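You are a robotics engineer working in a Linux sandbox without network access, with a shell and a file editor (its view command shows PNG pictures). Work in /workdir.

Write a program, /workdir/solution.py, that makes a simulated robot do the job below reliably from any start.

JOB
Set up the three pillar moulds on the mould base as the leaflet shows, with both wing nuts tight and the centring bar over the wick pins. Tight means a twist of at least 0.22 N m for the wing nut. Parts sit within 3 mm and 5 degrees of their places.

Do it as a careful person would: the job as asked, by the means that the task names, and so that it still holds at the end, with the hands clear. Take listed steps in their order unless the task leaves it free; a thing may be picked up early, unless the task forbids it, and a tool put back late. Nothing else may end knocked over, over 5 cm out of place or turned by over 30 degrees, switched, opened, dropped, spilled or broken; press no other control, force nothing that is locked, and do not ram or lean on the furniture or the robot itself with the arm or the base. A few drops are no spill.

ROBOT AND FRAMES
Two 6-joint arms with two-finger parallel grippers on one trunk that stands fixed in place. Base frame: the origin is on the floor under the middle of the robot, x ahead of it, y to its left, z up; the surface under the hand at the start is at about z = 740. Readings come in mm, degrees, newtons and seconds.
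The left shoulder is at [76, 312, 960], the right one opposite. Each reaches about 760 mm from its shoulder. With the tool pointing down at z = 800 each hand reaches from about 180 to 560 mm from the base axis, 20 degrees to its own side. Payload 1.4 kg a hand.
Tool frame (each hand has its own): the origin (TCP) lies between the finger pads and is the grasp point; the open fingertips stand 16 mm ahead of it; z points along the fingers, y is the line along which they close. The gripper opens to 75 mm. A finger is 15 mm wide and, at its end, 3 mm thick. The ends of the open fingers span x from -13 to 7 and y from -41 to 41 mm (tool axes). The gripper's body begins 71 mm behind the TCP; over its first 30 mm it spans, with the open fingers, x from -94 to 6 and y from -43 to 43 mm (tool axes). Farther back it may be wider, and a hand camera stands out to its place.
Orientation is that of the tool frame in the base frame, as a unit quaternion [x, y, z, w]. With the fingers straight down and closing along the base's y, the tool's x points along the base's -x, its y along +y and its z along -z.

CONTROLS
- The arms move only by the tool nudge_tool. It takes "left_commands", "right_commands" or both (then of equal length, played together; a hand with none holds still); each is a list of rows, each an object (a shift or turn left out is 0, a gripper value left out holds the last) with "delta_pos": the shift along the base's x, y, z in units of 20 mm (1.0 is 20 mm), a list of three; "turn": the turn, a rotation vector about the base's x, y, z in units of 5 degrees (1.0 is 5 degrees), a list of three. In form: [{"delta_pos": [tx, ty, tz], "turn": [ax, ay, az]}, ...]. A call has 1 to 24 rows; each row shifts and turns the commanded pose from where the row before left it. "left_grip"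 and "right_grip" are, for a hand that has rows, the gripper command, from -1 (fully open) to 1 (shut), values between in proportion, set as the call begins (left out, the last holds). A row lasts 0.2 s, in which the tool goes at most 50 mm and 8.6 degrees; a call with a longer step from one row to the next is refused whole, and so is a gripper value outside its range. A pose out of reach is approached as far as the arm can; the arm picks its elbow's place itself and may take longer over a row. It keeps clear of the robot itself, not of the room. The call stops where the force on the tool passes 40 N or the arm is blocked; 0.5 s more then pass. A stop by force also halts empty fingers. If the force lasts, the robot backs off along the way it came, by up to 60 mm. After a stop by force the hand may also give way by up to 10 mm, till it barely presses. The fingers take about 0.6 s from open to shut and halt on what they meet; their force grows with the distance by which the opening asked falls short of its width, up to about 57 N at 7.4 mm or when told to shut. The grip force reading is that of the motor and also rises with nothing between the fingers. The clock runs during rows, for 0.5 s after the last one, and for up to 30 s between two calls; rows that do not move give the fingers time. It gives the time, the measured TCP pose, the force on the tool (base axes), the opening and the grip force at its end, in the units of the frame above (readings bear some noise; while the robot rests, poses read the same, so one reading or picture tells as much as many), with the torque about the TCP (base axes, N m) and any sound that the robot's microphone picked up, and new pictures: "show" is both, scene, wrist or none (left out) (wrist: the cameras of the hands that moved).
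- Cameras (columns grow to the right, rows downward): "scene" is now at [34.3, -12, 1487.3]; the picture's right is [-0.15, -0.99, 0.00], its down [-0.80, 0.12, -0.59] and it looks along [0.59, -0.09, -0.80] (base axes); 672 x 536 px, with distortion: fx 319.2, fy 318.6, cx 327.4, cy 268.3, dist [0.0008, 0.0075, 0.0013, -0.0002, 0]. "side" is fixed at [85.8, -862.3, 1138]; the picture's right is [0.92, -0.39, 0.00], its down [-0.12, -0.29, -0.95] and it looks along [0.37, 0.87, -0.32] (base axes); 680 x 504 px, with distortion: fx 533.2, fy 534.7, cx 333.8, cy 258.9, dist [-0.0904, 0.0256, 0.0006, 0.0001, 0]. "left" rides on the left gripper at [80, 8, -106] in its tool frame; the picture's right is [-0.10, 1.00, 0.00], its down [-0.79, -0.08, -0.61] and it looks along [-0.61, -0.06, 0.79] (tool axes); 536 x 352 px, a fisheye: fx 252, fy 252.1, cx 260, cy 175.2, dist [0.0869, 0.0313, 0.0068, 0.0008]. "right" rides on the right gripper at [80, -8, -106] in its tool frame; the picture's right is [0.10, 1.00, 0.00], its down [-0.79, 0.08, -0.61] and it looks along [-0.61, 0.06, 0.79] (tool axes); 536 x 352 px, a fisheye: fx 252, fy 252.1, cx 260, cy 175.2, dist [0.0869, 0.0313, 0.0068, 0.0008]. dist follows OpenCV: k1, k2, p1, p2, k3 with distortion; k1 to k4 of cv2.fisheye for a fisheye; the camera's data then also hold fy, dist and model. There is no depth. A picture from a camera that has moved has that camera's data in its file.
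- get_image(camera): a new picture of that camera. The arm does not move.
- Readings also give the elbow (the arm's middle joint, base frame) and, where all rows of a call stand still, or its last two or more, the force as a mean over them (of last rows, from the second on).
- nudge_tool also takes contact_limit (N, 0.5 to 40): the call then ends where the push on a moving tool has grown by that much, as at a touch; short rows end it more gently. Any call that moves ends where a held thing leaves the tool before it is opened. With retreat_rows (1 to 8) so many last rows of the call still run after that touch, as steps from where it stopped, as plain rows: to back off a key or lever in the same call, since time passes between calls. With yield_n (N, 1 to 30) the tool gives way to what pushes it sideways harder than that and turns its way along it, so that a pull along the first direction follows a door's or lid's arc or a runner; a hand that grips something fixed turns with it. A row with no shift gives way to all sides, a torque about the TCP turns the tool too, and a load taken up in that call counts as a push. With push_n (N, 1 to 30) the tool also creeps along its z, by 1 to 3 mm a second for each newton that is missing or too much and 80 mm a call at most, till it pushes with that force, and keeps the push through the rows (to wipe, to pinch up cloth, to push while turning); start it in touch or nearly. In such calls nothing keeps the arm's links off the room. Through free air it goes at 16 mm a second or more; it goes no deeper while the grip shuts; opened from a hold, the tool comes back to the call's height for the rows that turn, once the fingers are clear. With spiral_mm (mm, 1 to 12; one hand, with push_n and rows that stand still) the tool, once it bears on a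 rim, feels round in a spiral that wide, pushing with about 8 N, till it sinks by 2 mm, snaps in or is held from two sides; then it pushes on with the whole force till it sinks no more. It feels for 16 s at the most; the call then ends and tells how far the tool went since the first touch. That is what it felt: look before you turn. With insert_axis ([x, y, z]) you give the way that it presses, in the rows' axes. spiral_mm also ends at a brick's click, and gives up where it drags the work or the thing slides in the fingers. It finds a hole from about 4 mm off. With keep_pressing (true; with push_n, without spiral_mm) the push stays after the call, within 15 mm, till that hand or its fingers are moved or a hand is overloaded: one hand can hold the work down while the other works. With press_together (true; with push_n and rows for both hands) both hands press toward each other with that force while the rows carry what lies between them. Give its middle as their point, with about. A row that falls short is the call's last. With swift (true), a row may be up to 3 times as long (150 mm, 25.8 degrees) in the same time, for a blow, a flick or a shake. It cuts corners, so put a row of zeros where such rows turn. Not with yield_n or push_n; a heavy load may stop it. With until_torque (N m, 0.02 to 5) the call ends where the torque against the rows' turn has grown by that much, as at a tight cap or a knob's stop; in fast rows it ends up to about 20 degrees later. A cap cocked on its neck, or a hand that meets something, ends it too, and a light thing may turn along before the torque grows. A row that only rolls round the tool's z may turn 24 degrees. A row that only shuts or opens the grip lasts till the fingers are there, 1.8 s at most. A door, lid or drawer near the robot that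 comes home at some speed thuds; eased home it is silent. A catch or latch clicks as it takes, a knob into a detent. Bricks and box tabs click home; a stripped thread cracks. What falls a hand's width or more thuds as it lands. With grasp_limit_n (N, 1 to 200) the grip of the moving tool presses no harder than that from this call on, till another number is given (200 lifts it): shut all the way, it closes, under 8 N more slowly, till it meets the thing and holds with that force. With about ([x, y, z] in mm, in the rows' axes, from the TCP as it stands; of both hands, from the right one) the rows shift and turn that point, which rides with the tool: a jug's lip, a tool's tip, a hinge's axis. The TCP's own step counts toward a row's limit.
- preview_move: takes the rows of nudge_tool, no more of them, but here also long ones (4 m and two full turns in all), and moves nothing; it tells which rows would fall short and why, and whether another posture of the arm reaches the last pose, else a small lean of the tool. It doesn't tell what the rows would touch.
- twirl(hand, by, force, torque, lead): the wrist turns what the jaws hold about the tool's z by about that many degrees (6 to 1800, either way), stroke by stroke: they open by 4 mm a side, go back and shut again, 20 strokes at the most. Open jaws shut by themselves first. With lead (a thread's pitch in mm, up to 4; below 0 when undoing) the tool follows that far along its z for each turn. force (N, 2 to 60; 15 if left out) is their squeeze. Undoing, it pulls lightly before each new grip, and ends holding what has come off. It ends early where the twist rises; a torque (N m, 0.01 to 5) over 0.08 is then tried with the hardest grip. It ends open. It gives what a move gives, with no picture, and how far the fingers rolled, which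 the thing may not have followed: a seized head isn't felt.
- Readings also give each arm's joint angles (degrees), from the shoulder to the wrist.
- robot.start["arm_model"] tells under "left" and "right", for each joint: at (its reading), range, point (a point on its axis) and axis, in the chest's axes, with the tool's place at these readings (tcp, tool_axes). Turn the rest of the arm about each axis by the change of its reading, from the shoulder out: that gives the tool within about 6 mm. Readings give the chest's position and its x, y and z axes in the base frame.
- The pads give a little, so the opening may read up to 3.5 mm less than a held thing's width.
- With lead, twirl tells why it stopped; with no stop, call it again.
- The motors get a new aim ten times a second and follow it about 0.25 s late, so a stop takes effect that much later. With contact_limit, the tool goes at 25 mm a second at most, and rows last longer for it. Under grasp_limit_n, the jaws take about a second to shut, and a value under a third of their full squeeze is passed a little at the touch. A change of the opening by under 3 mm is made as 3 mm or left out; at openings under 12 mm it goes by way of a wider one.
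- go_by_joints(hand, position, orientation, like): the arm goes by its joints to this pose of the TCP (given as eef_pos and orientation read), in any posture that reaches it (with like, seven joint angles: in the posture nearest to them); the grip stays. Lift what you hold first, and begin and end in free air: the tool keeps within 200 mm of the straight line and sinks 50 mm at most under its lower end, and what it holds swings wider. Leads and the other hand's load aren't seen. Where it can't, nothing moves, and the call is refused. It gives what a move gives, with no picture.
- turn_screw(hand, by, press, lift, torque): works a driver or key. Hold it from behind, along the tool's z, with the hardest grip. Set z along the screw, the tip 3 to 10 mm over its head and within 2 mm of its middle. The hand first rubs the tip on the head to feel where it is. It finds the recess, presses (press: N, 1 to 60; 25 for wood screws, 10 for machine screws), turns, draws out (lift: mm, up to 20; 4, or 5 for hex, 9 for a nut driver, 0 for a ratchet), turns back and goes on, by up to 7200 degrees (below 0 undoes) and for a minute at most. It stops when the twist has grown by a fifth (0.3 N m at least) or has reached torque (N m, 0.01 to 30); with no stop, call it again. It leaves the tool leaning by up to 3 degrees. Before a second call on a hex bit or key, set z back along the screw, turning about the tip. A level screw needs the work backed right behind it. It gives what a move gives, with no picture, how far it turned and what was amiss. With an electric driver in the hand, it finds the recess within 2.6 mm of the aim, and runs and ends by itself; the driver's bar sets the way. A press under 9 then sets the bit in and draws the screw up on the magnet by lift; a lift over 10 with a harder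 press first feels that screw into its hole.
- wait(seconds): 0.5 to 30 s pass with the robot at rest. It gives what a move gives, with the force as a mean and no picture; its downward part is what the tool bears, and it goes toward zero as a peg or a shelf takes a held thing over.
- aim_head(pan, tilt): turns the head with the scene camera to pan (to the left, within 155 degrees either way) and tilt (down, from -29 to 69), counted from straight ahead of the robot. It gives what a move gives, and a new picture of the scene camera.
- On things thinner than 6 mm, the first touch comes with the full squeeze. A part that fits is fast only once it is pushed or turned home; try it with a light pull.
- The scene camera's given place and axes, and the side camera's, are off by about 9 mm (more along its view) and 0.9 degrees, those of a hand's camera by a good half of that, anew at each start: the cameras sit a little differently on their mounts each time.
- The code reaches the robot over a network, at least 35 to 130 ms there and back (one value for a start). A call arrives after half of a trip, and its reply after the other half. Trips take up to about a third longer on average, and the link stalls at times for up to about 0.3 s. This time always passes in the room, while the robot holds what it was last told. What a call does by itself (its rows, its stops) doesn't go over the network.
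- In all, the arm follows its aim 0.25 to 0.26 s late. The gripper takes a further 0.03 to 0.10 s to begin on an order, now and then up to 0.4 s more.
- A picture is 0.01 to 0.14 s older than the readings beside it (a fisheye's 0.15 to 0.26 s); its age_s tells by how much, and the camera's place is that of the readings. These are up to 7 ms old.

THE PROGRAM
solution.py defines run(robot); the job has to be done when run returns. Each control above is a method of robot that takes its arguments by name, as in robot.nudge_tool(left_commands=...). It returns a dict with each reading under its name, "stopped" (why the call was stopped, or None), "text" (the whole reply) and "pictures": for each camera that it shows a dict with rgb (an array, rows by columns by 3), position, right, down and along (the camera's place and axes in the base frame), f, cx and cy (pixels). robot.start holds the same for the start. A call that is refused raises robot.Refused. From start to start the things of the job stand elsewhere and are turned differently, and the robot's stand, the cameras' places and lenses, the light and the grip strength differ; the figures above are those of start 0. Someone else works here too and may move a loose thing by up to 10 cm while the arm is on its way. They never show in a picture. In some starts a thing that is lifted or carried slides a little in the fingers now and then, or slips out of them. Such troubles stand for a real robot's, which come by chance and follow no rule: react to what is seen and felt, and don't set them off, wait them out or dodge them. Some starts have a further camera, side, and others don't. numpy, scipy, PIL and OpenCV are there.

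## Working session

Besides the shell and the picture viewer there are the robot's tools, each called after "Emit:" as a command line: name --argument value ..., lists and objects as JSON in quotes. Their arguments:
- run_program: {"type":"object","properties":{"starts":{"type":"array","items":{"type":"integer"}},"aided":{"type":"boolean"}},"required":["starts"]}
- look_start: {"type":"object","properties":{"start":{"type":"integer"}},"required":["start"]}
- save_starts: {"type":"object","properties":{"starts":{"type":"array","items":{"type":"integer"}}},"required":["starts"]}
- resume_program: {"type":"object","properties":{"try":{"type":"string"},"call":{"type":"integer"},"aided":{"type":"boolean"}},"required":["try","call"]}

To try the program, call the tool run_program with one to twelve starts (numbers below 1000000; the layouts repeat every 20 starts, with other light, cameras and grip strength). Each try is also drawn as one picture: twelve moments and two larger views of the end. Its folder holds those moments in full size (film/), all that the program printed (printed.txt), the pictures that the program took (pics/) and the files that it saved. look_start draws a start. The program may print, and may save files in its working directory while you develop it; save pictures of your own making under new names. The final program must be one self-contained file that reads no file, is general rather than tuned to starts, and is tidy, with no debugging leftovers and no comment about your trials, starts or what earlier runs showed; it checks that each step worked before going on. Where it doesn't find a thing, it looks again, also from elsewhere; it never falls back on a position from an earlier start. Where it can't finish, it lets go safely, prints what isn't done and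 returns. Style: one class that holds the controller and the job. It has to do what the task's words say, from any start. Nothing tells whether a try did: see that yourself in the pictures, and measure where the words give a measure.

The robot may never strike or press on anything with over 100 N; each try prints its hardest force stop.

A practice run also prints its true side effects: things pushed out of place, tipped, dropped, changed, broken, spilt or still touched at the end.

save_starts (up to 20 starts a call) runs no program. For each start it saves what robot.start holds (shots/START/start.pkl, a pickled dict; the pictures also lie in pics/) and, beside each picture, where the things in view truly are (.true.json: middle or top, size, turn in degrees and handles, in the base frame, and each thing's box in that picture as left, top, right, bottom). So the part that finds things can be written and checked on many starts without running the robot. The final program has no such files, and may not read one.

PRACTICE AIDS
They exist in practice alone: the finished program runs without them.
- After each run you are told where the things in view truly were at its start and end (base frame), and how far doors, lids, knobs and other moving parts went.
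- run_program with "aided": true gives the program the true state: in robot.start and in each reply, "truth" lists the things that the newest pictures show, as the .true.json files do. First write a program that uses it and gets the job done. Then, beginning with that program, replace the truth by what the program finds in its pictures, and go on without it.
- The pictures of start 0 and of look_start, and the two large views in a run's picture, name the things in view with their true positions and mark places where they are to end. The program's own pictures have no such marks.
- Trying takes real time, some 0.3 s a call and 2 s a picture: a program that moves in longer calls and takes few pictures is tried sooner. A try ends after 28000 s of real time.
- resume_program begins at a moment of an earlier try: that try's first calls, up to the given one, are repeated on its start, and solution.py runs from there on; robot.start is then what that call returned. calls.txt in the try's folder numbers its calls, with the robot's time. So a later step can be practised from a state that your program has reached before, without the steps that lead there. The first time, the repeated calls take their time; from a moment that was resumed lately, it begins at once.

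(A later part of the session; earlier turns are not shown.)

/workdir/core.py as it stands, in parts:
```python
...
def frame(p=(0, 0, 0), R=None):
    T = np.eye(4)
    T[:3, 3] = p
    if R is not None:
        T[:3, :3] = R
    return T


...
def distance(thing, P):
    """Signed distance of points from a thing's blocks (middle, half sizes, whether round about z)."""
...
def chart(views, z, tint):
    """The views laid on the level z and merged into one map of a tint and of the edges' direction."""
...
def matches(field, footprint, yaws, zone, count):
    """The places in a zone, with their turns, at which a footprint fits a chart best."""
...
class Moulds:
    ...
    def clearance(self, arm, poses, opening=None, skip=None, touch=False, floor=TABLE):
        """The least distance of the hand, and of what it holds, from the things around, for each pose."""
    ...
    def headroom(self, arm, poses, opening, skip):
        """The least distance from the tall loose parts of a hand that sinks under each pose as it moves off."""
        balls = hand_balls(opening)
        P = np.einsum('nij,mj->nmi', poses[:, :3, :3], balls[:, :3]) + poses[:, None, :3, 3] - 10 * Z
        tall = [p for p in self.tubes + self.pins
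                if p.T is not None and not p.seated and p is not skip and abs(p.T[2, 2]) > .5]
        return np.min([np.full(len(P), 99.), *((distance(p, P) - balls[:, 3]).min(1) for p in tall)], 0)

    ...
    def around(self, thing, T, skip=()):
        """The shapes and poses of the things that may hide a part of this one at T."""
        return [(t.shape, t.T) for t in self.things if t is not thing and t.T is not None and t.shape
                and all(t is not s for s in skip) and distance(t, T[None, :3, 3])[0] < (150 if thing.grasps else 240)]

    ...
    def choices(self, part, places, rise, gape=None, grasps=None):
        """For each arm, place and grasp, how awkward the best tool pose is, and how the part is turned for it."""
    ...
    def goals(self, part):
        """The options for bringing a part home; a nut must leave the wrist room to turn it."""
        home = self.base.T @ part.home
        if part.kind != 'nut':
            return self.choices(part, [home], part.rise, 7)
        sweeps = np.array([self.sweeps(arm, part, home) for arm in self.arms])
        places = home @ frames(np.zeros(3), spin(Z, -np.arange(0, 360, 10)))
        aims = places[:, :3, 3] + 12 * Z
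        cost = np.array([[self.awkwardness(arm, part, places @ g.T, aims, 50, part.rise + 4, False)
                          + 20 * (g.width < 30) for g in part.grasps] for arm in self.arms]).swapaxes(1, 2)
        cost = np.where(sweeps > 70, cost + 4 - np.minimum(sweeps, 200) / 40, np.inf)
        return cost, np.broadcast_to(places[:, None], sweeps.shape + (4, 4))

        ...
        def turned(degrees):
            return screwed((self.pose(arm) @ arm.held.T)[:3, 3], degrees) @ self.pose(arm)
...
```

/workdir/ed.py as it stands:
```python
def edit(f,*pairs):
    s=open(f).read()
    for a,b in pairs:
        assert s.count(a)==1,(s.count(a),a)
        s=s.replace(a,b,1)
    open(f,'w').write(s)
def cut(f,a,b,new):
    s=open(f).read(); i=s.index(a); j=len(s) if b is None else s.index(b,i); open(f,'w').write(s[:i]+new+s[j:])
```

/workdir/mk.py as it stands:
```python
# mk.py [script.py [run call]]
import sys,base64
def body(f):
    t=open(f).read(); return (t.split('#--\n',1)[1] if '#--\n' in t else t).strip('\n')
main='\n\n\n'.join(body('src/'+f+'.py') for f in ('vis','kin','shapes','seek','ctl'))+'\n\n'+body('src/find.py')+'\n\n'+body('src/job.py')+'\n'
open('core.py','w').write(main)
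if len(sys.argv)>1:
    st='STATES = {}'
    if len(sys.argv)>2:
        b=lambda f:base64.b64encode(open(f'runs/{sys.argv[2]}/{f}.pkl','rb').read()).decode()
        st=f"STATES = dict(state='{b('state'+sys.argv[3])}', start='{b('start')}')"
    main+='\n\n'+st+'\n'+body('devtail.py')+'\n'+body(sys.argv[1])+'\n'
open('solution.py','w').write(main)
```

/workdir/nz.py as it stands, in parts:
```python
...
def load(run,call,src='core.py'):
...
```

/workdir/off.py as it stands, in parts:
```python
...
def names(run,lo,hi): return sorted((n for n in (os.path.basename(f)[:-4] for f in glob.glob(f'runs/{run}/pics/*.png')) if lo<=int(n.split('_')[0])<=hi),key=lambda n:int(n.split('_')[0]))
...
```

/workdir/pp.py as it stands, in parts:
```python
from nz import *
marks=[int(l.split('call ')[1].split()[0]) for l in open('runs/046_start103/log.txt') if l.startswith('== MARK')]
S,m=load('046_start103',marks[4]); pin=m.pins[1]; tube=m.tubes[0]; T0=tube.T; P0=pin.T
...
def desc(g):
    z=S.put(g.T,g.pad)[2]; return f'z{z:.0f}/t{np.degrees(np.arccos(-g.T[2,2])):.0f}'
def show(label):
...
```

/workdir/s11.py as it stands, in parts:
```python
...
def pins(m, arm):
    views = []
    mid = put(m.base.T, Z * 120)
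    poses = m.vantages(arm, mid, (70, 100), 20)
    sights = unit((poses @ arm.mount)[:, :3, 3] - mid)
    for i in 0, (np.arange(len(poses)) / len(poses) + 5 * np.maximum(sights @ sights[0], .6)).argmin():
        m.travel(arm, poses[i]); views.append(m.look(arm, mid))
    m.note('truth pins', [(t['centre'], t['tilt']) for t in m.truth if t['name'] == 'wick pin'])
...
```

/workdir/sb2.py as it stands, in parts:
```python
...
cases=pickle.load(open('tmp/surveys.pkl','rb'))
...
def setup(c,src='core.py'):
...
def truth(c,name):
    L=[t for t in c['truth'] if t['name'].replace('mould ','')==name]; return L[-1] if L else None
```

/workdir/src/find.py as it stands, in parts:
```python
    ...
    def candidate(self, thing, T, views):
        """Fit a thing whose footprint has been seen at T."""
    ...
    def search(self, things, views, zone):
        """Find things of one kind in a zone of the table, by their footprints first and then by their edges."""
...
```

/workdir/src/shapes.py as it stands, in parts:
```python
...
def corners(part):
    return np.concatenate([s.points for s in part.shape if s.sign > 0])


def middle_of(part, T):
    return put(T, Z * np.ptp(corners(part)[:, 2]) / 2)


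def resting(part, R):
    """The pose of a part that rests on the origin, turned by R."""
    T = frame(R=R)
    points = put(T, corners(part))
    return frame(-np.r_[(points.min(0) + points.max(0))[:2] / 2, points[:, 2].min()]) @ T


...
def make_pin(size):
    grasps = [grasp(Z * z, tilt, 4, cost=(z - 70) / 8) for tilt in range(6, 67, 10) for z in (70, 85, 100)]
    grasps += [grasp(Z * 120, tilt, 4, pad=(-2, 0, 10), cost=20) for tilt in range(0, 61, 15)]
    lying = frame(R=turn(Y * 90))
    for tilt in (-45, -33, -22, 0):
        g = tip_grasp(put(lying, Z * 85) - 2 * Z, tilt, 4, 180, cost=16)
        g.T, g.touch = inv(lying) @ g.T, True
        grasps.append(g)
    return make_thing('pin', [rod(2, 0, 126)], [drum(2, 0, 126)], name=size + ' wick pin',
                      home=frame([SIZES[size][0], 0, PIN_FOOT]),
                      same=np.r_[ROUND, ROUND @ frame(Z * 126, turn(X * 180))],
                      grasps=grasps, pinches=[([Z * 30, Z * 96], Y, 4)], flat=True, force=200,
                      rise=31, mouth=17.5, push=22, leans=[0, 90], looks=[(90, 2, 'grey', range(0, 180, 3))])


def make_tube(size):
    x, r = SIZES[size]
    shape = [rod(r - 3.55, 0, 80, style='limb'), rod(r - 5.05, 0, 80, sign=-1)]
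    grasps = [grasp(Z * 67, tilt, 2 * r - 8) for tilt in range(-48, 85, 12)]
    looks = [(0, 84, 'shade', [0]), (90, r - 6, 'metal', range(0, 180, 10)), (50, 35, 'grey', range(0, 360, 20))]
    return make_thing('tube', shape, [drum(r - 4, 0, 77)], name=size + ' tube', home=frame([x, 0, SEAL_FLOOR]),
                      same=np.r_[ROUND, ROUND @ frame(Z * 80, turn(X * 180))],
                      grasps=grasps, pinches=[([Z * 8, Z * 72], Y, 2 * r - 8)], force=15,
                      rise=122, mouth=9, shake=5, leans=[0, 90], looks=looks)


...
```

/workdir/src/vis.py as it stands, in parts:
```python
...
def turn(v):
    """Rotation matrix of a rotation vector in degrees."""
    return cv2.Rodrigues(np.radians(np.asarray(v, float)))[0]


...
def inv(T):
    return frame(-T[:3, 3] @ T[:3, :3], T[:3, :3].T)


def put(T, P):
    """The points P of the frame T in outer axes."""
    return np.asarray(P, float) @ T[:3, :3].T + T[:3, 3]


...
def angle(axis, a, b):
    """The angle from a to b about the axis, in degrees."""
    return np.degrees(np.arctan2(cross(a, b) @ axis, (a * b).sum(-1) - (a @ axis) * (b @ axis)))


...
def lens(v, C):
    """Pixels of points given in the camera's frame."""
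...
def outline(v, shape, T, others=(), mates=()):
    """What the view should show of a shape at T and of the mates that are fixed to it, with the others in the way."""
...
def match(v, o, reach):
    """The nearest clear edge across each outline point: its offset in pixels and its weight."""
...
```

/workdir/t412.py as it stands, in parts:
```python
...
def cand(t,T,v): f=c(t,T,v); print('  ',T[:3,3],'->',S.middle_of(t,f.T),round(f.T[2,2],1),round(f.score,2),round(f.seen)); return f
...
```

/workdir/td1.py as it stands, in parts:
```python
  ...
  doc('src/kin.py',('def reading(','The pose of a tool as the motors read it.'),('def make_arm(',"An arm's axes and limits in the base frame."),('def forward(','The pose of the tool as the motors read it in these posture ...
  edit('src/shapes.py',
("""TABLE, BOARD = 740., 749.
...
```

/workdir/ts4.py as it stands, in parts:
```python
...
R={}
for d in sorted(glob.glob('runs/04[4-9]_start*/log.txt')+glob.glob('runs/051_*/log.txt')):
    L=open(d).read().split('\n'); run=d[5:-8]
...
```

```bash
cd /workdir && python - <<'E'
import json,glob
for r in sorted(glob.glob('runs/05[03]_start*')+glob.glob('runs/046_start103')):
    p=json.load(open(r+'/pics/000_left.json')); print(r[5:],p['f'],p['cx'],p['cy'],p['dist'][:2],end=' ; ')
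E
python - <<'E'
import cv2,numpy as np,glob,os,pickle
os.chdir('/workdir')
from off import names
o=[x for x in names('046_start103',1,9999) if 'scene' not in x]; nums=pickle.load(open('runs/046_start103/picnums.pkl','rb'))
a=[cv2.imread(f'runs/046_start103/pics/{o[nums.index(n)]}.png') for n in (342,352,365)]
b=[cv2.imread(f'runs/053_start403/pics/{n}_left.png') for n in (373,383,397)]
cv2.imwrite('v/a.png',np.vstack([np.hstack(a),np.hstack(b)]))
E
```

```text
046_start103 252.0 260.0 175.2 [0.0869, 0.0313] ; 050_start302 252.0 260.0 175.2 [0.0869, 0.0313] ; 050_start305 252.0 260.0 175.2 [0.0869, 0.0313] ; 050_start306 252.0 260.0 175.2 [0.0869, 0.0313] ; 050_start307 252.0 260.0 175.2 [0.0869, 0.0313] ; 050_start310 252.0 260.0 175.2 [0.0869, 0.0313] ; 050_start311 252.0 260.0 175.2 [0.0869, 0.0313] ; 050_start312 252.0 260.0 175.2 [0.0869, 0.0313] ; 050_start313 252.0 260.0 175.2 [0.0869, 0.0313] ; 050_start316 252.0 260.0 175.2 [0.0869, 0.0313] ; 050_start317 252.0 260.0 175.2 [0.0869, 0.0313] ; 053_start400 252.0 260.0 175.2 [0.0869, 0.0313] ; 053_start403 252.0 260.0 175.2 [0.0869, 0.0313] ; 053_start406 252.0 260.0 175.2 [0.0869, 0.0313] ; 053_start407 252.0 260.0 175.2 [0.0869, 0.0313] ; 053_start409 252.0 260.0 175.2 [0.0869, 0.0313] ; 053_start412 252.0 260.0 175.2 [0.0869, 0.0313] ; 053_start413 252.0 260.0 175.2 [0.0869, 0.0313] ; 053_start414 252.0 260.0 175.2 [0.0869, 0.0313] ; 053_start417 252.0 260.0 175.2 [0.0869, 0.0313] ; 053_start419 252.0 260.0 175.2 [0.0869, 0.0313] ; 
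```

View /workdir/v/a.png

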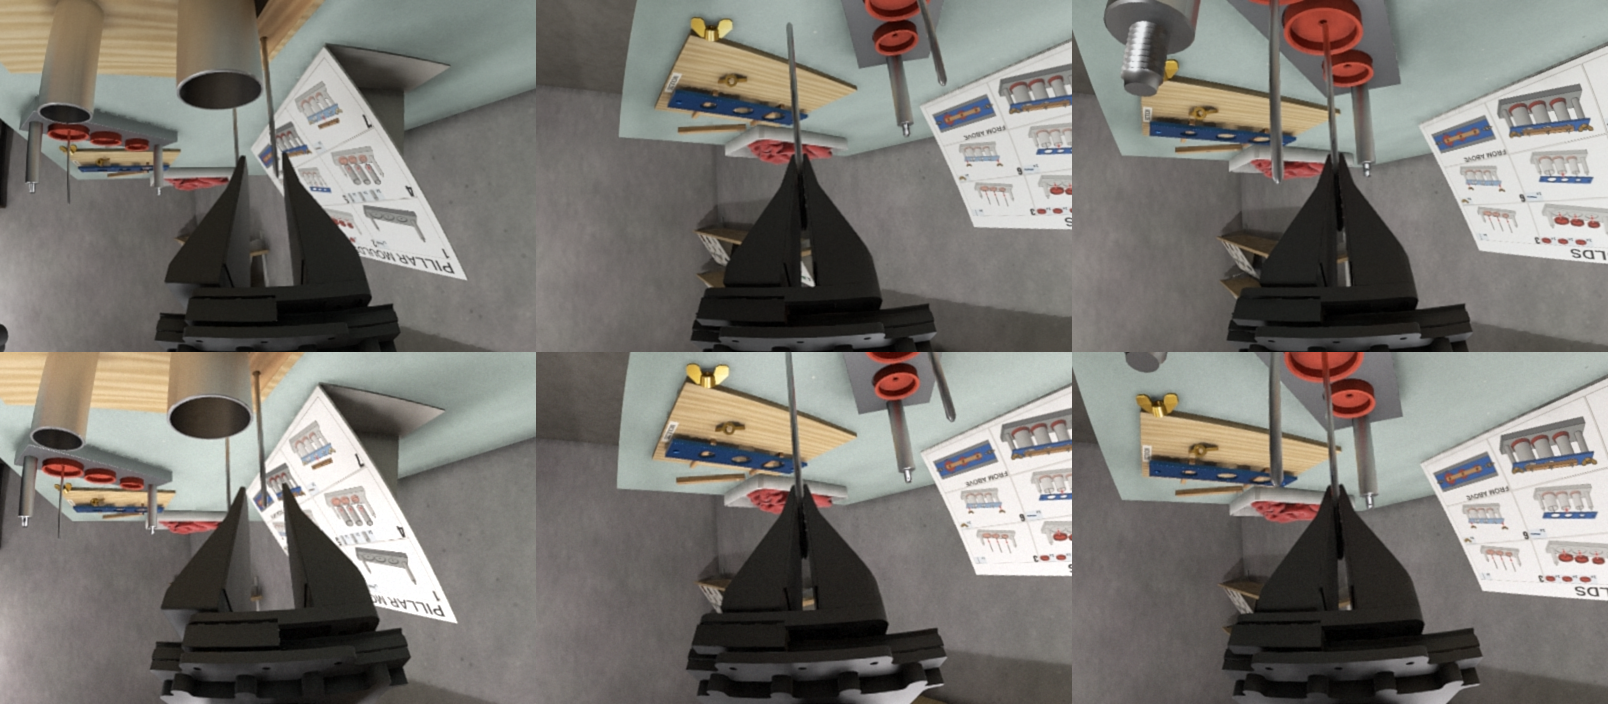

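```bash
cd /workdir && cat > pp2.py <<'E'
from nz import *
import glob
R=[]
S,m=load('046_start103',98); pin=m.pins[0]
for d in sorted(glob.glob('runs/04[4-9]_start*/log.txt')+glob.glob('runs/051_*/log.txt')):
    run=d[5:-8]; L=open(d).read().split('\n'); mk=[l for l in L if l.startswith('== MARK calib')]
    if not mk: continue
    s=pickle.load(open(f"runs/{run}/state{mk[0].split('call ')[1].split()[0]}.pkl",'rb'))
    mount={a['side']:a['mount'] for a in s['arms']}
    row=lambda side,k:S.lens(m.left.view,S.put(S.inv(mount[side])@S.inv(pin.grasps[k].T),[0,0,0]))[1]
    out=[];cur=None
    for l in L:
        if l.startswith('>> PLAN'):
            cur='pin' in l
            if cur: w=l.split(); out.append([w[5][0],w[11],round(row(w[5],int(w[11]))),0])
        if cur and l.startswith('>> PUSH'): out[-1][3]+=1
    R+=out; print(run,round(row('left',11)),round(row('right',11)),out)
R=np.array([r[2:] for r in R])
for lo,hi in (0,30),(30,45),(45,60),(60,80),(80,200):
    k=(R[:,0]>=lo)&(R[:,0]<hi); print(lo,hi,k.sum(),np.bincount(R[k,1]))
E
python pp2.py | cut -c1-120; cat o1.txt o2.txt | tail -n 40
```

```text
044_start0 33 25 [['l', '3', 93, 1], ['l', '6', 79, 1], ['l', '9', 66, 1]]
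044_start1 32 36 [['l', '0', 105, 1], ['l', '3', 90, 1], ['l', '6', 77, 1]]
044_start11 29 37 [['l', '3', 89, 1], ['l', '6', 75, 2], ['l', '9', 62, 1]]
044_start15 28 35 [['r', '12', 55, 2], ['l', '6', 74, 1], ['l', '3', 88, 1]]
044_start19 35 40 [['l', '0', 109, 1], ['l', '0', 109, 2], ['l', '0', 109, 1]]
044_start2 42 45 []
045_start1 32 36 [['l', '0', 105, 2], ['l', '3', 90, 1], ['l', '6', 77, 1]]
045_start13 42 42 []
045_start14 34 32 [['r', '10', 47, 1], ['l', '6', 80, 1], ['l', '0', 107, 1]]
045_start16 40 51 [['l', '0', 109, 1], ['l', '0', 109, 1], ['l', '3', 96, 1]]
045_start17 36 42 [['l', '6', 78, 1], ['l', '6', 78, 1], ['l', '3', 91, 1]]
045_start18 31 22 [['l', '0', 105, 4], ['l', '3', 90, 1], ['l', '6', 76, 1]]
045_start2 42 45 [['l', '3', 100, 1], ['l', '8', 60, 1], ['l', '6', 87, 1]]
045_start4 49 31 [['l', '6', 92, 1], ['l', '6', 92, 1], ['l', '6', 92, 1]]
045_start6 33 46 [['l', '6', 76, 1], ['l', '11', 33, 2], ['l', '12', 52, 1]]
045_start8 35 33 [['l', '6', 79, 1], ['l', '9', 66, 1], ['r', '3', 92, 1]]
046_start103 40 36 [['l', '10', 56, 1], ['l', '14', 23, 1], ['r', '15', 47, 1]]
046_start105 52 38 [['l', '1', 110, 4], ['l', '0', 119, 2], ['l', '3', 106, 1]]
046_start107 35 36 [['l', '3', 93, 1], ['l', '6', 80, 1], ['l', '6', 80, 1]]
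046_start109 37 22 []
046_start110 28 36 [['r', '12', 58, 2], ['l', '9', 60, 1], ['l', '6', 73, 1]]
046_start111 32 40 [['l', '3', 91, 1], ['l', '6', 77, 1], ['l', '9', 64, 1]]
046_start112 46 36 [['l', '12', 67, 1], ['l', '12', 67, 1], ['l', '9', 77, 1]]
046_start13 42 42 [['l', '0', 114, 1], ['l', '0', 114, 1], ['l', '3', 100, 1]]
046_start16 40 51 [['l', '0', 109, 1], ['l', '0', 109, 1], ['l', '3', 96, 1]]
046_start17 36 42 [['l', '6', 78, 2], ['l', '3', 91, 1], ['l', '3', 91, 2]]
046_start2 42 45 [['l', '6', 87, 2], ['l', '8', 60, 1], ['l', '6', 87, 1]]
046_start6 32 46 [['l', '6', 76, 1], ['l', '11', 32, 1], ['l', '12', 52, 1]]
048_start214 29 35 [['l', '10', 44, 1], ['l', '6', 73, 1], ['l', '0', 101, 1]]
048_start218 32 39 [['l', '0', 105, 1], ['l', '3', 91, 1], ['l', '6', 77, 1]]
051_start306 40 47 [['l', '6', 85, 1], ['l', '11', 40, 1], ['l', '12', 61, 1]]
051_start307 50 42 [['l', '3', 107, 2], ['l', '6', 95, 1], ['l', '6', 95, 1]]
051_start313 41 35 [['l', '0', 111, 1], ['l', '0', 111, 2], ['l', '3', 97, 1]]
051_start317 38 36 [['l', '6', 83, 1], ['l', '6', 83, 1], ['l', '3', 97, 1]]
0 30 1 [0 1]
30 45 4 [0 3 1]
45 60 7 [0 5 2]
60 80 27 [ 0 25  2]
80 200 54 [ 0 45  7  0  2]
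051_start317 98 lar t90 ok 0.86/0.69 vs 0.66/0.52 | med t0 ok 0.80/0.59 vs 0.72/0.55 | sma t0 ok 0.76/0.55 vs 0.65/0.52 17s
051_start307 100 lar t0 ok 0.71/0.50 vs 0.47/0.33 | med t90 ok 0.72/0.53 vs 0.51/0.37 | sma t90 ok 0.76/0.59 vs 0.72/0.59 17s
048_start218 99 lar t0 ok 0.87/0.66 vs 0.57/0.44 | med t90 ok 0.92/0.73 vs 0.65/0.49 | sma t0 ok 0.85/0.64 vs 0.63/0.47 17s
046_start6 98 lar t0 ok 0.83/0.62 vs 0.63/0.49 | med t0 ok 0.83/0.62 vs 0.67/0.52 | sma t0 ok 0.79/0.58 vs 0.62/0.48 18s
046_start17 227 lar t90 ok 0.87/0.70 vs 0.62/0.49 | med t0 ok 0.82/0.61 vs 0.74/0.57 | sma t0 ok 0.77/0.56 vs 0.78/0.57 13s
046_start13 98 lar t0 ok 0.84/0.63 vs 0.61/0.50 | med t0 ok 0.82/0.61 vs 0.68/0.56 | sma t90 ok 0.80/0.61 vs 0.76/0.56 22s
046_start111 101 lar t0 ok 0.83/0.62 vs 0.51/0.38 | med t90 ok 0.88/0.71 vs 0.73/0.59 | sma t90 ok 0.85/0.67 vs 0.74/0.55 19s
046_start107 98 lar t0 ok 0.81/0.60 vs 0.56/0.41 | med t90 ok 0.80/0.62 vs 0.61/0.46 | sma t90 ok 0.86/0.68 vs 0.59/0.43 18s
046_start103 98 lar t0 ok 0.81/0.60 vs 0.53/0.39 | med t90 ok 0.88/0.68 vs 0.57/0.41 | sma t0 ok 0.79/0.58 vs 0.61/0.45 18s
045_start6 493 med t90 none 0.00/0.00 vs 0.67/0.50 | sma t0 ok 0.80/0.59 vs 0.71/0.52 8s
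053_start412 505 med t90 ok 0.87/0.71 vs 0.53/0.40 | sma t0 ok 0.75/0.54 vs 0.55/0.41 8s
051_start313 100 lar t0 ok 0.84/0.63 vs 0.65/0.52 | med t0 ok 0.84/0.63 vs 0.69/0.52 | sma t90 ok 0.86/0.69 vs 0.67/0.48 17s
051_start306 228 lar t0 ok 0.85/0.64 vs 0.64/0.50 | med t0 ok 0.90/0.69 vs 0.71/0.54 | sma t0 ok 0.86/0.65 vs 0.73/0.53 12s
048_start214 98 lar t0 ok 0.85/0.64 vs 0.60/0.48 | med t90 ok 0.91/0.72 vs 0.65/0.50 | sma t0 ok 0.86/0.65 vs 0.72/0.59 18s
046_start2 99 lar t0 ok 0.86/0.65 vs 0.79/0.63 | med t0 ok 0.82/0.61 vs 0.82/0.65 | sma t0 ok 0.78/0.57 vs 0.66/0.48 17s
046_start16 99 lar t90 ok 0.81/0.67 vs 0.64/0.50 | med t0 ok 0.81/0.60 vs 0.64/0.47 | sma t90 ok 0.67/0.46 vs 0.75/0.55 19s
046_start112 221 lar t0 ok 0.82/0.61 vs 0.67/0.54 | med t90 ok 0.94/0.75 vs 0.73/0.54 | sma t0 ok 0.81/0.60 vs 0.76/0.55 16s
046_start110 98 lar t90 ok 0.92/0.75 vs 0.62/0.50 | med t90 ok 0.95/0.77 vs 0.70/0.54 | sma t0 ok 0.89/0.68 vs 0.70/0.51 19s
046_start105 97 lar t0 ok 0.87/0.66 vs 0.62/0.49 | med t0 ok 0.89/0.68 vs 0.56/0.43 | sma t53 none 0.48/0.34 vs 0.59/0.45 18s
045_start8 101 lar t0 ok 0.89/0.68 vs 0.62/0.48 | med t0 ok 0.88/0.67 vs 0.67/0.53 | sma t0 ok 0.87/0.66 vs 0.60/0.45 18s
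```

```bash
cd /workdir && grep -v fit# runs/046_start105/log.txt | grep "SURVEY\|found.*tube\|INSPECT.*tube\|PLAN.*tube\|SETB" | cut -c1-200; grep "fit#.*small tube pic\[[0-9, ]\{30,\}\]" runs/046_start105/log.txt | sed 's/pic\[[^]]*\]//' | cut -c1-100; cat runs/050_start305/printed.txt; cat o1.txt o2.txt | grep -c ok; cat o1.txt o2.txt | grep "none\|WRONG"
```

```text
>> SURVEY False ['large seal', 'medium seal', 'small seal', 'large tube', 'medium tube', 'small tube', 'clamp plate', 'wing nut', 'wing nut', 'centring bar']
>>   found large tube ([290.0, 212.0, 789.0], 0, 1) ([290.0, 210.0, 789.0], 174.0, 0)
>>   found medium tube ([463.0, 266.0, 788.0], 0, 1) ([462.0, 263.0, 789.0], 99.0, 0)
>>   found small tube ([580.0, 181.0, 783.0], 86, 52) ([582.0, 165.0, 777.0], 180.0, 53)
>> INSPECT large tube ([290.0, 212.0, 789.0], 0, 0) ([290.0, 210.0, 789.0], 174.0, 0)
>> PLAN large tube left cost 2.3 final True grasp 6 [290.1 211.8 749.4] [336.4 -22.9 763.3] tilts 24 24 0
>> INSPECT medium tube ([463.0, 265.0, 789.0], 4, 0) ([462.0, 263.0, 789.0], 99.0, 0)
>> PLAN medium tube left cost 2.2 final True grasp 6 [462.3 265.4 748.9] [395.6 -32.6 763.3] tilts 24 24 0
>> INSPECT small tube ([582.0, 171.0, 780.0], 92, 49) ([582.0, 165.0, 777.0], 180.0, 53)
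>> PLAN small tube left cost 21.9 final False grasp 11 [551.7 169.2 753.8] [381.9 231.7 766. ] tilts 35 6 90
>> INSPECT small tube ([378.0, 193.0, 766.0], 0, 90) ([377.0, 191.0, 766.0], 180.0, 90)
>> PLAN small tube left cost 9.4 final True grasp 9 [377.8 153.  765.9] [454.8 -42.3 763.3] tilts 30 60 0
   fit#448 small tube  score 0.35 seen 849 d [-2.2 -1.7  0.3 -1.4  2.4 -0.2]
   fit#449 small tube  score 0.30 seen 1197 d [ 0.4 -0.3  1.   0.1 -0.2 -0. ]
   fit#450 small tube  score 0.28 seen 620 d [ 2.4 -0.8 -3.5 -0.3 -1.7 -0.5]
   fit#451 small tube  score 0.27 seen 666 d [ 2.4 -3.7 -3.3 -3.7 -2.1  0.1]
   fit#452 small tube  score 0.31 seen 574 d [-6.6  0.4  1.5 -1.3  4.6  0.1]
   fit#453 small tube  score 0.10 seen 262 d [ 1.   0.7 -1.1 -1.2  0.4  0. ]
   fit#454 small tube  score 0.24 seen 355 d [ 1.5 -0.9 -2.2 -1.6 -3.6 -0. ]
   fit#455 small tube  score 0.24 seen 879 d [-2.3  4.9 -0.1  4.4  1.2  0. ]
   fit#472 small tube  score 0.41 seen 479 d [ 3.4  3.2 -1.4 -0.2 -0.2  3.3]
   fit#473 small tube  score 0.56 seen 444 d [ 8.4  1.3  1.8  2.7  0.4 -6.3]
   fit#474 small tube  score 0.42 seen 537 d [2.2 0.1 3.  6.8 1.5 4.7]
   fit#475 small tube  score 0.48 seen 540 d [ 6.5 -0.2  2.8 -3.6 -0.2  4. ]
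   fit#476 small tube  score 0.38 seen 285 d [ 1.6  2.  -0.9  0.2  5.7  6. ]
   fit#477 small tube  score 0.39 seen 253 d [ 0.6  1.6 -0.4  0.1  2.1  2.7]
   fit#478 small tube  score 0.58 seen 465 d [ 1.8  0.5  0.7  1.4 -0.4  0.2]
   fit#479 small tube  score 0.31 seen 1072 d [ 0.7 -1.  -0.8  0.6  6.2  0.1]
   fit#496 small tube  score 0.34 seen 743 d [ 0.3  1.8 -2.2  0.6  1.3  1.4]
   fit#497 small tube  score 0.35 seen 769 d [-0.9  0.8 -0.2  0.1  1.3  1.3]
   fit#498 small tube  score 0.34 seen 918 d [-0.2  0.4  3.3  0.3 -0.5 -0.9]
   fit#499 small tube  score 0.27 seen 229 d [-0.5 -0.7  0.2  0.2  0.1  0.2]
   fit#500 small tube  score 0.30 seen 186 d [-0.6  0.2 -0.3  0.1  0.1  0.1]
   fit#501 small tube  score 0.23 seen 750 d [-3.5 -0.8 -0.2 -2.3  2.5 -3. ]
   fit#502 small tube  score 0.13 seen 265 d [-0.2  0.4 -0.2  1.1 -0.8 -1.3]
   fit#503 small tube  score 0.53 seen 721 d [-3.2  4.2  4.7  1.1  1.6 -1. ]
The moulds are set up.
21
045_start6 493 med t90 none 0.00/0.00 vs 0.67/0.50 | sma t0 ok 0.80/0.59 vs 0.71/0.52 8s
046_start105 97 lar t0 ok 0.87/0.66 vs 0.62/0.49 | med t0 ok 0.89/0.68 vs 0.56/0.43 | sma t53 none 0.48/0.34 vs 0.59/0.45 18s
```

```bash
cd /workdir && grep -B45 "INSPECT small tube (\[582" runs/046_start105/log.txt | grep "fit#.*tube\|INSPECT" | cut -c1-130 | tail -48 | head -8; grep -A30 "INSPECT small tube (\[582" runs/046_start105/log.txt | cut -c1-160 | grep -v "fit#.*score 0.[0-3]" | head -12;  cat fv.py; cat t_list.py | head -5
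```

```text
   fit#841 medium tube pic[609] score 0.74 seen 295 d [-0.2  0.7 -1.   0.2  0.  -0.1]
   fit#842 medium tube pic[609] score 0.73 seen 294 d [-0.2  0.6 -1.   0.2  0.  -0.1]
   fit#847 small tube pic[613, 616] score 0.19 seen 560 d [ 1.3 -0.3  0.6  0.   1.4 -2.1]
   fit#848 small tube pic[613, 616] score 0.20 seen 595 d [-1.   1.   2.6  0.  -0.1 -1.7]
   fit#849 small tube pic[613, 616] score 0.28 seen 714 d [-1.4 -1.9  1.  -1.2 -3.4  1. ]
   fit#850 small tube pic[613, 616] score 0.35 seen 697 d [ 3.4 -2.4 -2.6  1.  -1.7  0.3]
   fit#851 small tube pic[613, 616] score 0.54 seen 685 d [ 2.5 -3.5 -3.9 -1.5 -2.2  0.3]
   fit#852 small tube pic[613, 616] score 0.54 seen 685 d [ 2.5 -3.5 -3.9 -1.5 -2.2  0.3]
>> INSPECT small tube ([582.0, 171.0, 780.0], 92, 49) ([582.0, 165.0, 777.0], 180.0, 53)
>> PLAN small tube left cost 21.9 final False grasp 11 [551.7 169.2 753.8] [381.9 231.7 766. ] tilts 35 6 90
617 1015.1 nudge l n1 {'left_grip': -0.30666666666666664, 'grasp_limit_n': 200} [568.6 196.4 859.1] F[-2.2  0.3 -0.8] o49.0 
618 1019.4 nudge l n19  [574.5 167.9 835.3] F[ 0.6 -0.3  0.6] o49.0 
619 1020.5 wait r n0 {'seconds': 0.5} [ 114.2 -396.2  989.5] F[-0.1 -0.1 -0.3] o75.0 
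   fit#858 seal board pic[620] score 0.83 seen 498 d [-0.7  0.3  1.8  0.3  0.3  0. ]
   fit#859 seal board pic[620] score 0.83 seen 498 d [-0.7  0.3  1.8  0.3  0.3  0. ]
   fit#860 small tube pic[620] score 0.55 seen 429 d [ 0.3  0.1 -0.7  0.3 -0.3 -5.3]
   fit#861 small tube pic[620] score 0.51 seen 429 d [ 0.1 -0.1 -0.4  0.2 -0.4 -4.8]
621 1022.2 nudge l n5  [585.4 164.1 817.3] F[-1.7  0.7  0. ] o49.0 
622 1023.5 nudge l n4  [597.6 165.6 806.4] F[-1.4  0.8 -0.5] o49.0 
623 1024.9 nudge l n4  [601.9 164.2 800.3] F[-1.5  0.3  0.9] o49.0 
# fv.py run cols size fitindex... [w=whole picture] : overlays of logged fits (green = fitted, yellow = prior)
import sys,glob,re,os; sys.path.insert(0,'src'); from dev import *
import importlib.util
def load_run(run, src=None):
    spec=importlib.util.spec_from_file_location('S',src or f'runs/{run}/solution.py'); S=importlib.util.module_from_spec(spec); spec.loader.exec_module(S)
    F=pickle.load(open(f'runs/{run}/fits.pkl','rb')); st=pickle.load(open(f'runs/{run}/start.pkl','rb'))
    calls=[int(l.split()[0]) for l in open(f'runs/{run}/calls.txt') if l.strip().endswith('get_image') or 'get_image' in l]
    fs=sorted((f for f in glob.glob(f'runs/{run}/pics/*.png') if not os.path.basename(f).startswith('000') and 'scene' not in f and 'side' not in f),key=lambda f:int(os.path.basename(f).split('_')[0]))
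    files=dict(zip(calls[::-1],fs[::-1]))
    if os.path.exists(f'runs/{run}/picnums.pkl'): files=dict(zip(pickle.load(open(f'runs/{run}/picnums.pkl','rb'))[::-1],fs[::-1]))
    for p in st['pictures'].values(): p['rgb']=np.full((352,536,3),100,np.uint8)
    m=S.Moulds(Bag(start=st)); S.Dev.me=m
    def view(n,side,T):
        v=S.make_view({**st['pictures'][side],'rgb':cv2.imread(files[n])[...,::-1].copy()}); v.T=T; return v
    return S,m,F,view
if __name__=='__main__':
    S,m,F,view=load_run(sys.argv[1]); shape=lambda n:S.PIN_TIP if n=='tip' else next(t.shape for t in m.things if t.name==n); ims=[]
    for a in sys.argv[4:]:
        f=F[int(a.rstrip('wpn'))]
        for j,(n,side,T) in enumerate(f['views']):
            v=view(n,side,T); v.free=np.unpackbits(f['free'][j]).reshape(v.free.shape) if 'free' in f else v.free; ot=[(shape(k),at) for k,at in f['others'] if k!='?']
            it=[(shape(f['name']),f['T'],ot)]+([(shape(f['name']),f['T0'],ot)] if 'p' in a else [])
            if 'n' in a:
                uv=outline(v,*it[0]).uv; ims.append(draw(v,[],crop=[*((uv.min(0)+uv.max(0))/2),max(np.ptp(uv,axis=0))/2+12],size=int(sys.argv[3]),text=a))
            else: ims.append(draw(v,it,crop=None if 'w' in a else True,size=int(sys.argv[3]),s=int(sys.argv[3])/536,text=f"{a} {f['score']:.2f}"))
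    grid(ims,int(sys.argv[2]))
import json,glob
for s in range(20):
    th={}
    L=[]
    for f in sorted(glob.glob(f'shots/{s}/pics/*.true.json')):
```

```bash
cd /workdir && cat > sb5.py <<'E'
from sb2 import *
c=next(c for c in cases if c['run']=='046_start105'); S,m,vs=setup(c)
zone=np.min([S.norm(S.GROUND-b.T[:2,3],axis=2) for b in m.boards],0)<350
for kind in 'plate','seal','nut': m.search([p for p in m.parts if p.kind==kind],vs,zone)
tube=m.tubes[2]; t=truth(c,tube.name); z=zone.copy()
for k in m.things:
    if k.T is not None and k is not tube: z&=S.distance(k,np.insert(S.GROUND,2,S.BOARD+10,axis=2))>0
for lean,h,yaws in (50,35,range(0,360,20)),(50,35,range(0,360,10)),(50,28,range(0,360,10)),(50,42,range(0,360,10)),(90,14.5,range(0,180,10)):
  rest=S.resting(tube,S.turn(S.X*lean)); fp=S.put(rest,S.corners(tube))[:,:2]
  for tint in 'grey','metal':
    P=S.matches(S.chart(vs,S.TABLE+4+h,tint),fp,yaws,z,40); out=[]
    for i,(l,T) in enumerate(P):
        if np.linalg.norm(T[:2,3]-t['centre'][:2])<30:
            f=m.candidate(tube,T@rest,vs); out.append(f"#{i} {l:.2f} {T[:2,3]} y{S.angle(S.Z,S.X,T[:3,0]):.0f} -> {f.score:.2f} {S.middle_of(tube,f.T)}")
    print(lean,h,len(yaws),tint,*out,sep=' | ')
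E
python sb5.py; cat o1.txt o2.txt | grep "none\|WRONG"; pgrep -f sb4
```

```text
50 | 35 | 18 | grey | #10 0.71 [576. 178.] y80 -> 0.52 [580.5 181.  782.5] | #17 0.69 [604. 172.] y80 -> 0.69 [583.4 167.8 776.5] | #29 0.61 [568. 154.] y80 -> 0.69 [583.4 167.8 776.5]
50 | 35 | 18 | metal | #6 0.85 [574. 190.] y80 -> 0.52 [580.3 181.  782.5]
50 | 35 | 36 | grey | #15 0.72 [572. 178.] y90 -> 0.52 [580.5 181.  782.5] | #17 0.72 [604. 174.] y70 -> 0.35 [604.9 173.7 777.4] | #26 0.65 [600. 142.] y70 -> 0.37 [574.8 148.6 782.4]
50 | 35 | 36 | metal | #12 0.86 [592. 182.] y70 -> 0.69 [583.3 167.8 776.6] | #13 0.85 [574. 190.] y80 -> 0.52 [580.3 181.  782.5]
50 | 28 | 36 | grey | #6 0.78 [578. 174.] y90 -> 0.52 [580.3 181.  782.4] | #26 0.63 [608. 172.] y70 -> 0.35 [605.4 174.  776.8]
50 | 28 | 36 | metal | #9 0.90 [576. 180.] y80 -> 0.52 [580.4 181.  782.4]
50 | 42 | 36 | grey | #4 0.82 [598. 174.] y80 -> 0.52 [580.5 181.  782.4] | #30 0.65 [594. 146.] y70 -> 0.37 [575.7 148.8 781.7] | #36 0.61 [576. 152.] y80 -> 0.37 [574.6 148.5 782.4]
50 | 42 | 36 | metal | #8 0.89 [576. 192.] y80 -> 0.49 [583.1 178.6 778.7] | #11 0.88 [598. 178.] y70 -> 0.69 [583.4 167.8 776.6] | #36 0.74 [594. 138.] y80 -> 0.37 [575.6 148.1 781.9]
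90 | 14.5 | 18 | grey | #15 0.78 [582. 162.] y90 -> 0.33 [593.4 172.  760.1]
90 | 14.5 | 18 | metal | #5 0.95 [580. 174.] y80 -> 0.33 [593.8 173.3 757.7]
045_start6 493 med t90 none 0.00/0.00 vs 0.67/0.50 | sma t0 ok 0.80/0.59 vs 0.71/0.52 8s
044_start19 216 lar t12 ok 0.71/0.54 vs 0.59/0.46 | med t90 ok 0.79/0.60 vs 0.73/0.59 | sma t90 WRONG 0.77/0.59 vs 0.84/0.71 19s
046_start105 97 lar t0 ok 0.87/0.66 vs 0.62/0.49 | med t0 ok 0.89/0.68 vs 0.56/0.43 | sma t53 none 0.48/0.34 vs 0.59/0.45 18s
13006
13008
```

```bash
cd /workdir && cat > sb6.py <<'E'
from sb2 import *
c=next(c for c in cases if c['run']=='044_start19' and c['mark']==216); S,m,vs=setup(c)
zone=np.min([S.norm(S.GROUND-b.T[:2,3],axis=2) for b in m.boards],0)<350
print([(t.name,S.middle_of(t,t.T),truth(c,t.name)['centre']) for t in m.tubes])
for t in m.tubes: t.T=None
m.search(m.tubes,vs,zone)
print([(t.name,S.middle_of(t,t.T),t.T[:3,2]) for t in m.tubes]); print([(t.name,t.T[:3,3]) for t in m.things if t.T is not None])
print({(t['name'],tuple(t['centre'])) for t in c['truth']})
E
python sb6.py
```

```text
[('large tube', array([275.6, 439.7, 782.1]), [278.0, 433.0, 784.0]), ('medium tube', array([588.6, 333.4, 759.3]), [588.0, 331.0, 761.0]), ('small tube', array([590.8, 266.5, 755.2]), [590.0, 264.0, 757.0])]
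[('large tube', array([276.1, 438.6, 782.4]), array([-0.1,  0.1,  1. ])), ('medium tube', array([588.1, 333.4, 759.2]), array([ 1. , -0.1, -0. ])), ('small tube', array([ 426.1, -596.4,  758. ]), array([1., 0., 0.]))]
[('base', array([441. ,  78.2, 740.8])), ('seal board', array([409.1, 307. , 739.4])), ('clamp board', array([ 404.9, -240.1,  739.9])), ('large seal', array([500.4,  86.8, 759.3])), ('medium seal', array([441. ,  78.2, 759.3])), ('small seal', array([433.6, 325.2, 746.1])), ('large wick pin', array([500.4, 376.7, 750.4])), ('medium wick pin', array([500.6, 307.2, 750.4])), ('small wick pin', array([500.7, 237.7, 750.4])), ('large tube', array([279. , 433.5, 742.9])), ('medium tube', array([548.3, 337.4, 759.5])), ('small tube', array([ 386.1, -597.3,  757.2])), ('clamp plate', array([ 405.8, -266. ,  757.6])), ('wing nut', array([ 482.5, -201.3,  758.2])), ('wing nut', array([ 341.8, -135.5,  757.7])), ('centring bar', array([ 351.3, -372.1,  744.7])), ('leaflet', array([649.8, -34.1, 740.5])), ('tray', array([ 631.3, -465.7,  740. ])), ('shelf', array([417.2, 305.8, 740. ])), ('trunk', array([0., 0., 0.])), ('shoulder', array([ 60. , 299.9,   0. ])), ('shoulder', array([  60. , -300.1,    0. ]))]
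{('wing nut', (335.0, -142.0, 755.0)), ('small seal', (434.0, 323.0, 755.0)), ('wick pin', (501.0, 374.0, 814.0)), ('small mould tube', (590.0, 264.0, 757.0)), ('medium mould tube', (588.0, 331.0, 761.0)), ('medium seal', (441.0, 77.0, 765.0)), ('wing nut', (491.0, -201.0, 755.0)), ('seal board', (410.0, 305.0, 755.0)), ('wick pin', (501.0, 304.0, 814.0)), ('clamp plate', (405.0, -267.0, 761.0)), ('clamp board', (405.0, -241.0, 749.0)), ('red t-shirt', (670.0, -457.0, 767.0)), ('mould base', (441.0, 77.0, 798.0)), ('centring bar', (351.0, -372.0, 753.0)), ('large seal', (500.0, 86.0, 766.0)), ('large mould tube', (278.0, 433.0, 784.0)), ('wick pin', (500.0, 235.0, 814.0))}
```

```bash
cd /workdir && pkill -f sb4; python - <<'E'
from ed import edit
edit('src/shapes.py',("(50, 35, 'grey', range(0, 360, 20))]","(50, 35, 'metal', range(0, 360, 20))]"))
E
python mk.py; cat > sb7.py <<'E'
from sb2 import *
import time
part=int(sys.argv[1]); seen=set(); k=0; OUT=[]
for c in cases[::-1]:
    if c['run'][:3]<'044' or ('True' in c['what']) or (c['run'],c.get('pics')) in seen: continue
    seen.add((c['run'],c.get('pics'))); k+=1
    if k%2!=part: continue
    S,m,vs=setup(c); t0=time.time()
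    zone=np.min([S.norm(S.GROUND-b.T[:2,3],axis=2) for b in m.boards],0)<350
    for kind in 'plate','seal','nut':
        lost=[p for p in m.parts if p.kind==kind and p.T is None]
        if lost: m.search(lost,vs,zone)
    lost=[t for t in m.tubes if not t.seated and not('pics' in c and t.name[0]=='l')]
    if not lost: continue
    for t in lost: t.T=None
    C=[]; cand=m.candidate
    def cc(t,T,v): f=cand(t,T,v); C.append((t,f)); return f
    m.candidate=cc; m.search(lost,vs,zone); res=[t.T for t in lost]
    for t in lost: t.T=None
    cs=[np.array(truth(c,t.name)['centre']) for t in m.tubes if truth(c,t.name)]
    for t,f in C:
        tr=truth(c,t.name)
        if not tr or f.worth<.55: continue
        mid=S.middle_of(t,f.T); d=np.linalg.norm(mid-tr['centre']); dany=min(np.linalg.norm(mid-p) for p in cs)
        taken=any(u.T is not None and S.distance(u,mid[None])[0]<4 for u in m.things)
        others=m.around(t,f.T); num=den=0
        for v in vs:
            o=S.outline(v,t.shape,f.T,others)
            if len(o.P)>5:
                off,w=S.match(v,o,2); rim=(abs(o.P[:,2]-40)>39.5)*o.span; num+=(w*np.exp(-(off/1.5)**2))@rim; den+=rim.sum()
        OUT.append(dict(run=c.get('pics',c['run']),name=t.name,d=d,dany=dany,taken=taken,mid=mid,up=abs(f.T[2,2]),tilt=tr['tilt'],worth=f.worth,score=f.score,seen=f.seen,rim=num/max(den,1),rimseen=den))
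    pickle.dump(OUT,open(f'tmp/sb7_{part}.pkl','wb')); print(c['run'],time.time()-t0,flush=True)
E
(OMP_NUM_THREADS=1 python sb7.py 0 > o1.txt 2>&1 &) ; (OMP_NUM_THREADS=1 python sb7.py 1 > o2.txt 2>&1 &) ; sleep 420; cat o1.txt o2.txt | wc -l
```

```text
30
```

```bash
cd /workdir && python - <<'E'
from ed import edit
edit('src/job.py',('''        """The options for bringing a part home; a nut must leave the wrist room to turn it."""
        home = self.base.T @ part.home
        if part.kind != 'nut':
            return self.choices(part, [home], part.rise, 7)
''','''        """The options for bringing a part home; a pin's foot has to be in view, and a nut needs room to be turned."""
        home = self.base.T @ part.home
        if part.kind != 'nut':
            cost, poses = self.choices(part, [home], part.rise, 7)
            for i, arm in enumerate(self.arms if part.kind == 'pin' else []):
                eyes = poses[i, 0] @ [g.T for g in part.grasps] @ arm.mount
                cost[i] += np.interp(lens(arm.view, np.linalg.inv(eyes)[:, :3] @ home[:, 3])[:, 1], [8, 34], [20, 0])
            return cost, poses
'''))
edit('src/shapes.py',("for tilt in range(6, 67, 10) for z in (70, 85, 100)]","for tilt in range(6, 67, 5) for z in (70, 80, 90, 100)]"))
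E
cp core.py core_bench.py; python - <<'E'
import re
s=open('/workdir/mk.py').read().replace("open('core.py','w')","open('core2.py','w')").replace("open('solution.py','w').write(main)","")
exec(s)
E
cat > pp3.py <<'E'
from nz import *
import time
marks=[int(l.split('call ')[1].split()[0]) for l in open('runs/046_start103/log.txt') if l.startswith('== MARK')]
for k in 3,4,5:
  S,m=load('046_start103',marks[k],'core2.py'); pin=m.pins[k-3]; tube=m.tubes[0]; T0=tube.T; M=m.left.mount
  def desc(g):
    z=S.put(g.T,g.pad)[2]; return f'z{z:.0f}/t{np.degrees(np.arccos(-g.T[2,2])):.0f}'
  def show(label):
    t0=time.time(); st,P=m.choices(pin,[pin.T],30); go=m.goals(pin)[0]; tot=st+go
    idx=np.argsort(tot.ravel())[:4]; print(label,' '.join(f"{'LR'[i]}{desc(pin.grasps[k])}={st[i,j,k]:.1f}+{go[i,j,k]:.1f} (cl {m.clearance(m.arms[i],(P[i,j,k]@pin.grasps[k].T)[None],20,pin)[0]:.1f} hr {m.headroom(m.arms[i],(P[i,j,k]@pin.grasps[k].T@S.frame(-22*S.Z))[None],20,pin)[0]:.0f})" for i,j,k in zip(*np.unravel_index(idx,tot.shape)) if np.isfinite(tot[i,j,k])),f'{time.time()-t0:.1f}s')
  for p in (0,-2.5,-5) if k==4 else (0,-5):
    m.left.mount=M@S.frame(R=S.turn(S.X*p)); print('row',S.lens(m.left.view,S.put(S.inv(m.left.mount),[0,0,16])))
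    tube.T=T0; show(f'{pin.name} {p}')
    if k==4: tube.T=None; show('   no tube')
E
python pp3.py
```

```text
row [263.8 162.8]
large wick pin 0 Lz70/t31=3.9+5.8 (cl 18.7 hr 18) Lz80/t31=4.2+6.1 (cl 24.2 hr 23) Lz80/t36=4.6+6.2 (cl 23.2 hr 21) Lz90/t31=4.5+6.6 (cl 28.7 hr 27) 1.2s
row [263.9 140.7]
large wick pin -5 Lz70/t31=3.9+5.8 (cl 18.7 hr 18) Lz80/t31=4.2+6.1 (cl 24.2 hr 23) Lz80/t36=4.6+6.2 (cl 23.2 hr 21) Lz90/t31=4.5+6.6 (cl 28.7 hr 27) 1.2s
row [263.8 162.8]
medium wick pin 0 Lz90/t46=10.4+7.9 (cl 14.4 hr 8) Lz90/t41=9.6+11.8 (cl 14.7 hr 9) Lz100/t41=6.3+15.7 (cl 16.4 hr 17) Lz80/t46=13.3+9.0 (cl 7.4 hr 1) 1.1s
   no tube Lz90/t46=6.0+7.9 (cl 28.1 hr 38) Lz70/t56=5.8+8.3 (cl 15.0 hr 25) Lz70/t61=6.3+8.0 (cl 14.7 hr 25) Lz80/t56=6.4+7.9 (cl 14.9 hr 25) 1.0s
row [263.9 151.8]
medium wick pin -2.5 Lz80/t46=13.3+9.0 (cl 7.4 hr 1) Lz80/t41=12.6+11.4 (cl 8.1 hr 2) Lz90/t41=9.6+14.4 (cl 14.7 hr 9) Lz90/t46=10.4+16.5 (cl 14.4 hr 8) 1.1s
   no tube Lz70/t56=5.8+8.3 (cl 15.0 hr 25) Lz70/t61=6.3+8.0 (cl 14.7 hr 25) Lz80/t46=5.6+9.0 (cl 22.2 hr 32) Lz70/t66=6.9+8.9 (cl 12.2 hr 22) 1.0s
row [263.9 140.7]
medium wick pin -5 Lz80/t41=12.6+13.8 (cl 8.1 hr 2) Lz80/t46=13.3+16.6 (cl 7.4 hr 1) Lz90/t41=9.6+23.7 (cl 14.7 hr 9) Lz100/t46=6.9+28.1 (cl 17.2 hr 16) 1.0s
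   no tube Rz70/t66=8.2+7.7 (cl 5.6 hr 17) Rz70/t61=11.0+7.2 (cl 6.6 hr 18) Lz70/t56=5.8+12.6 (cl 15.0 hr 25) Lz80/t41=5.2+13.8 (cl 29.2 hr 39) 1.0s
row [263.8 162.8]
small wick pin 0 Rz70/t56=6.1+6.6 (cl 37.4 hr 47) Rz70/t61=6.5+7.0 (cl 25.1 hr 41) Rz70/t66=7.2+7.8 (cl 12.2 hr 33) Rz70/t51=9.5+6.3 (cl 37.1 hr 56) 0.9s
row [263.9 140.7]
small wick pin -5 Rz70/t56=6.1+6.6 (cl 37.4 hr 47) Rz70/t61=6.5+7.0 (cl 25.1 hr 41) Rz70/t66=7.2+7.8 (cl 12.2 hr 33) Rz70/t51=9.5+6.3 (cl 37.1 hr 56) 1.0s
```

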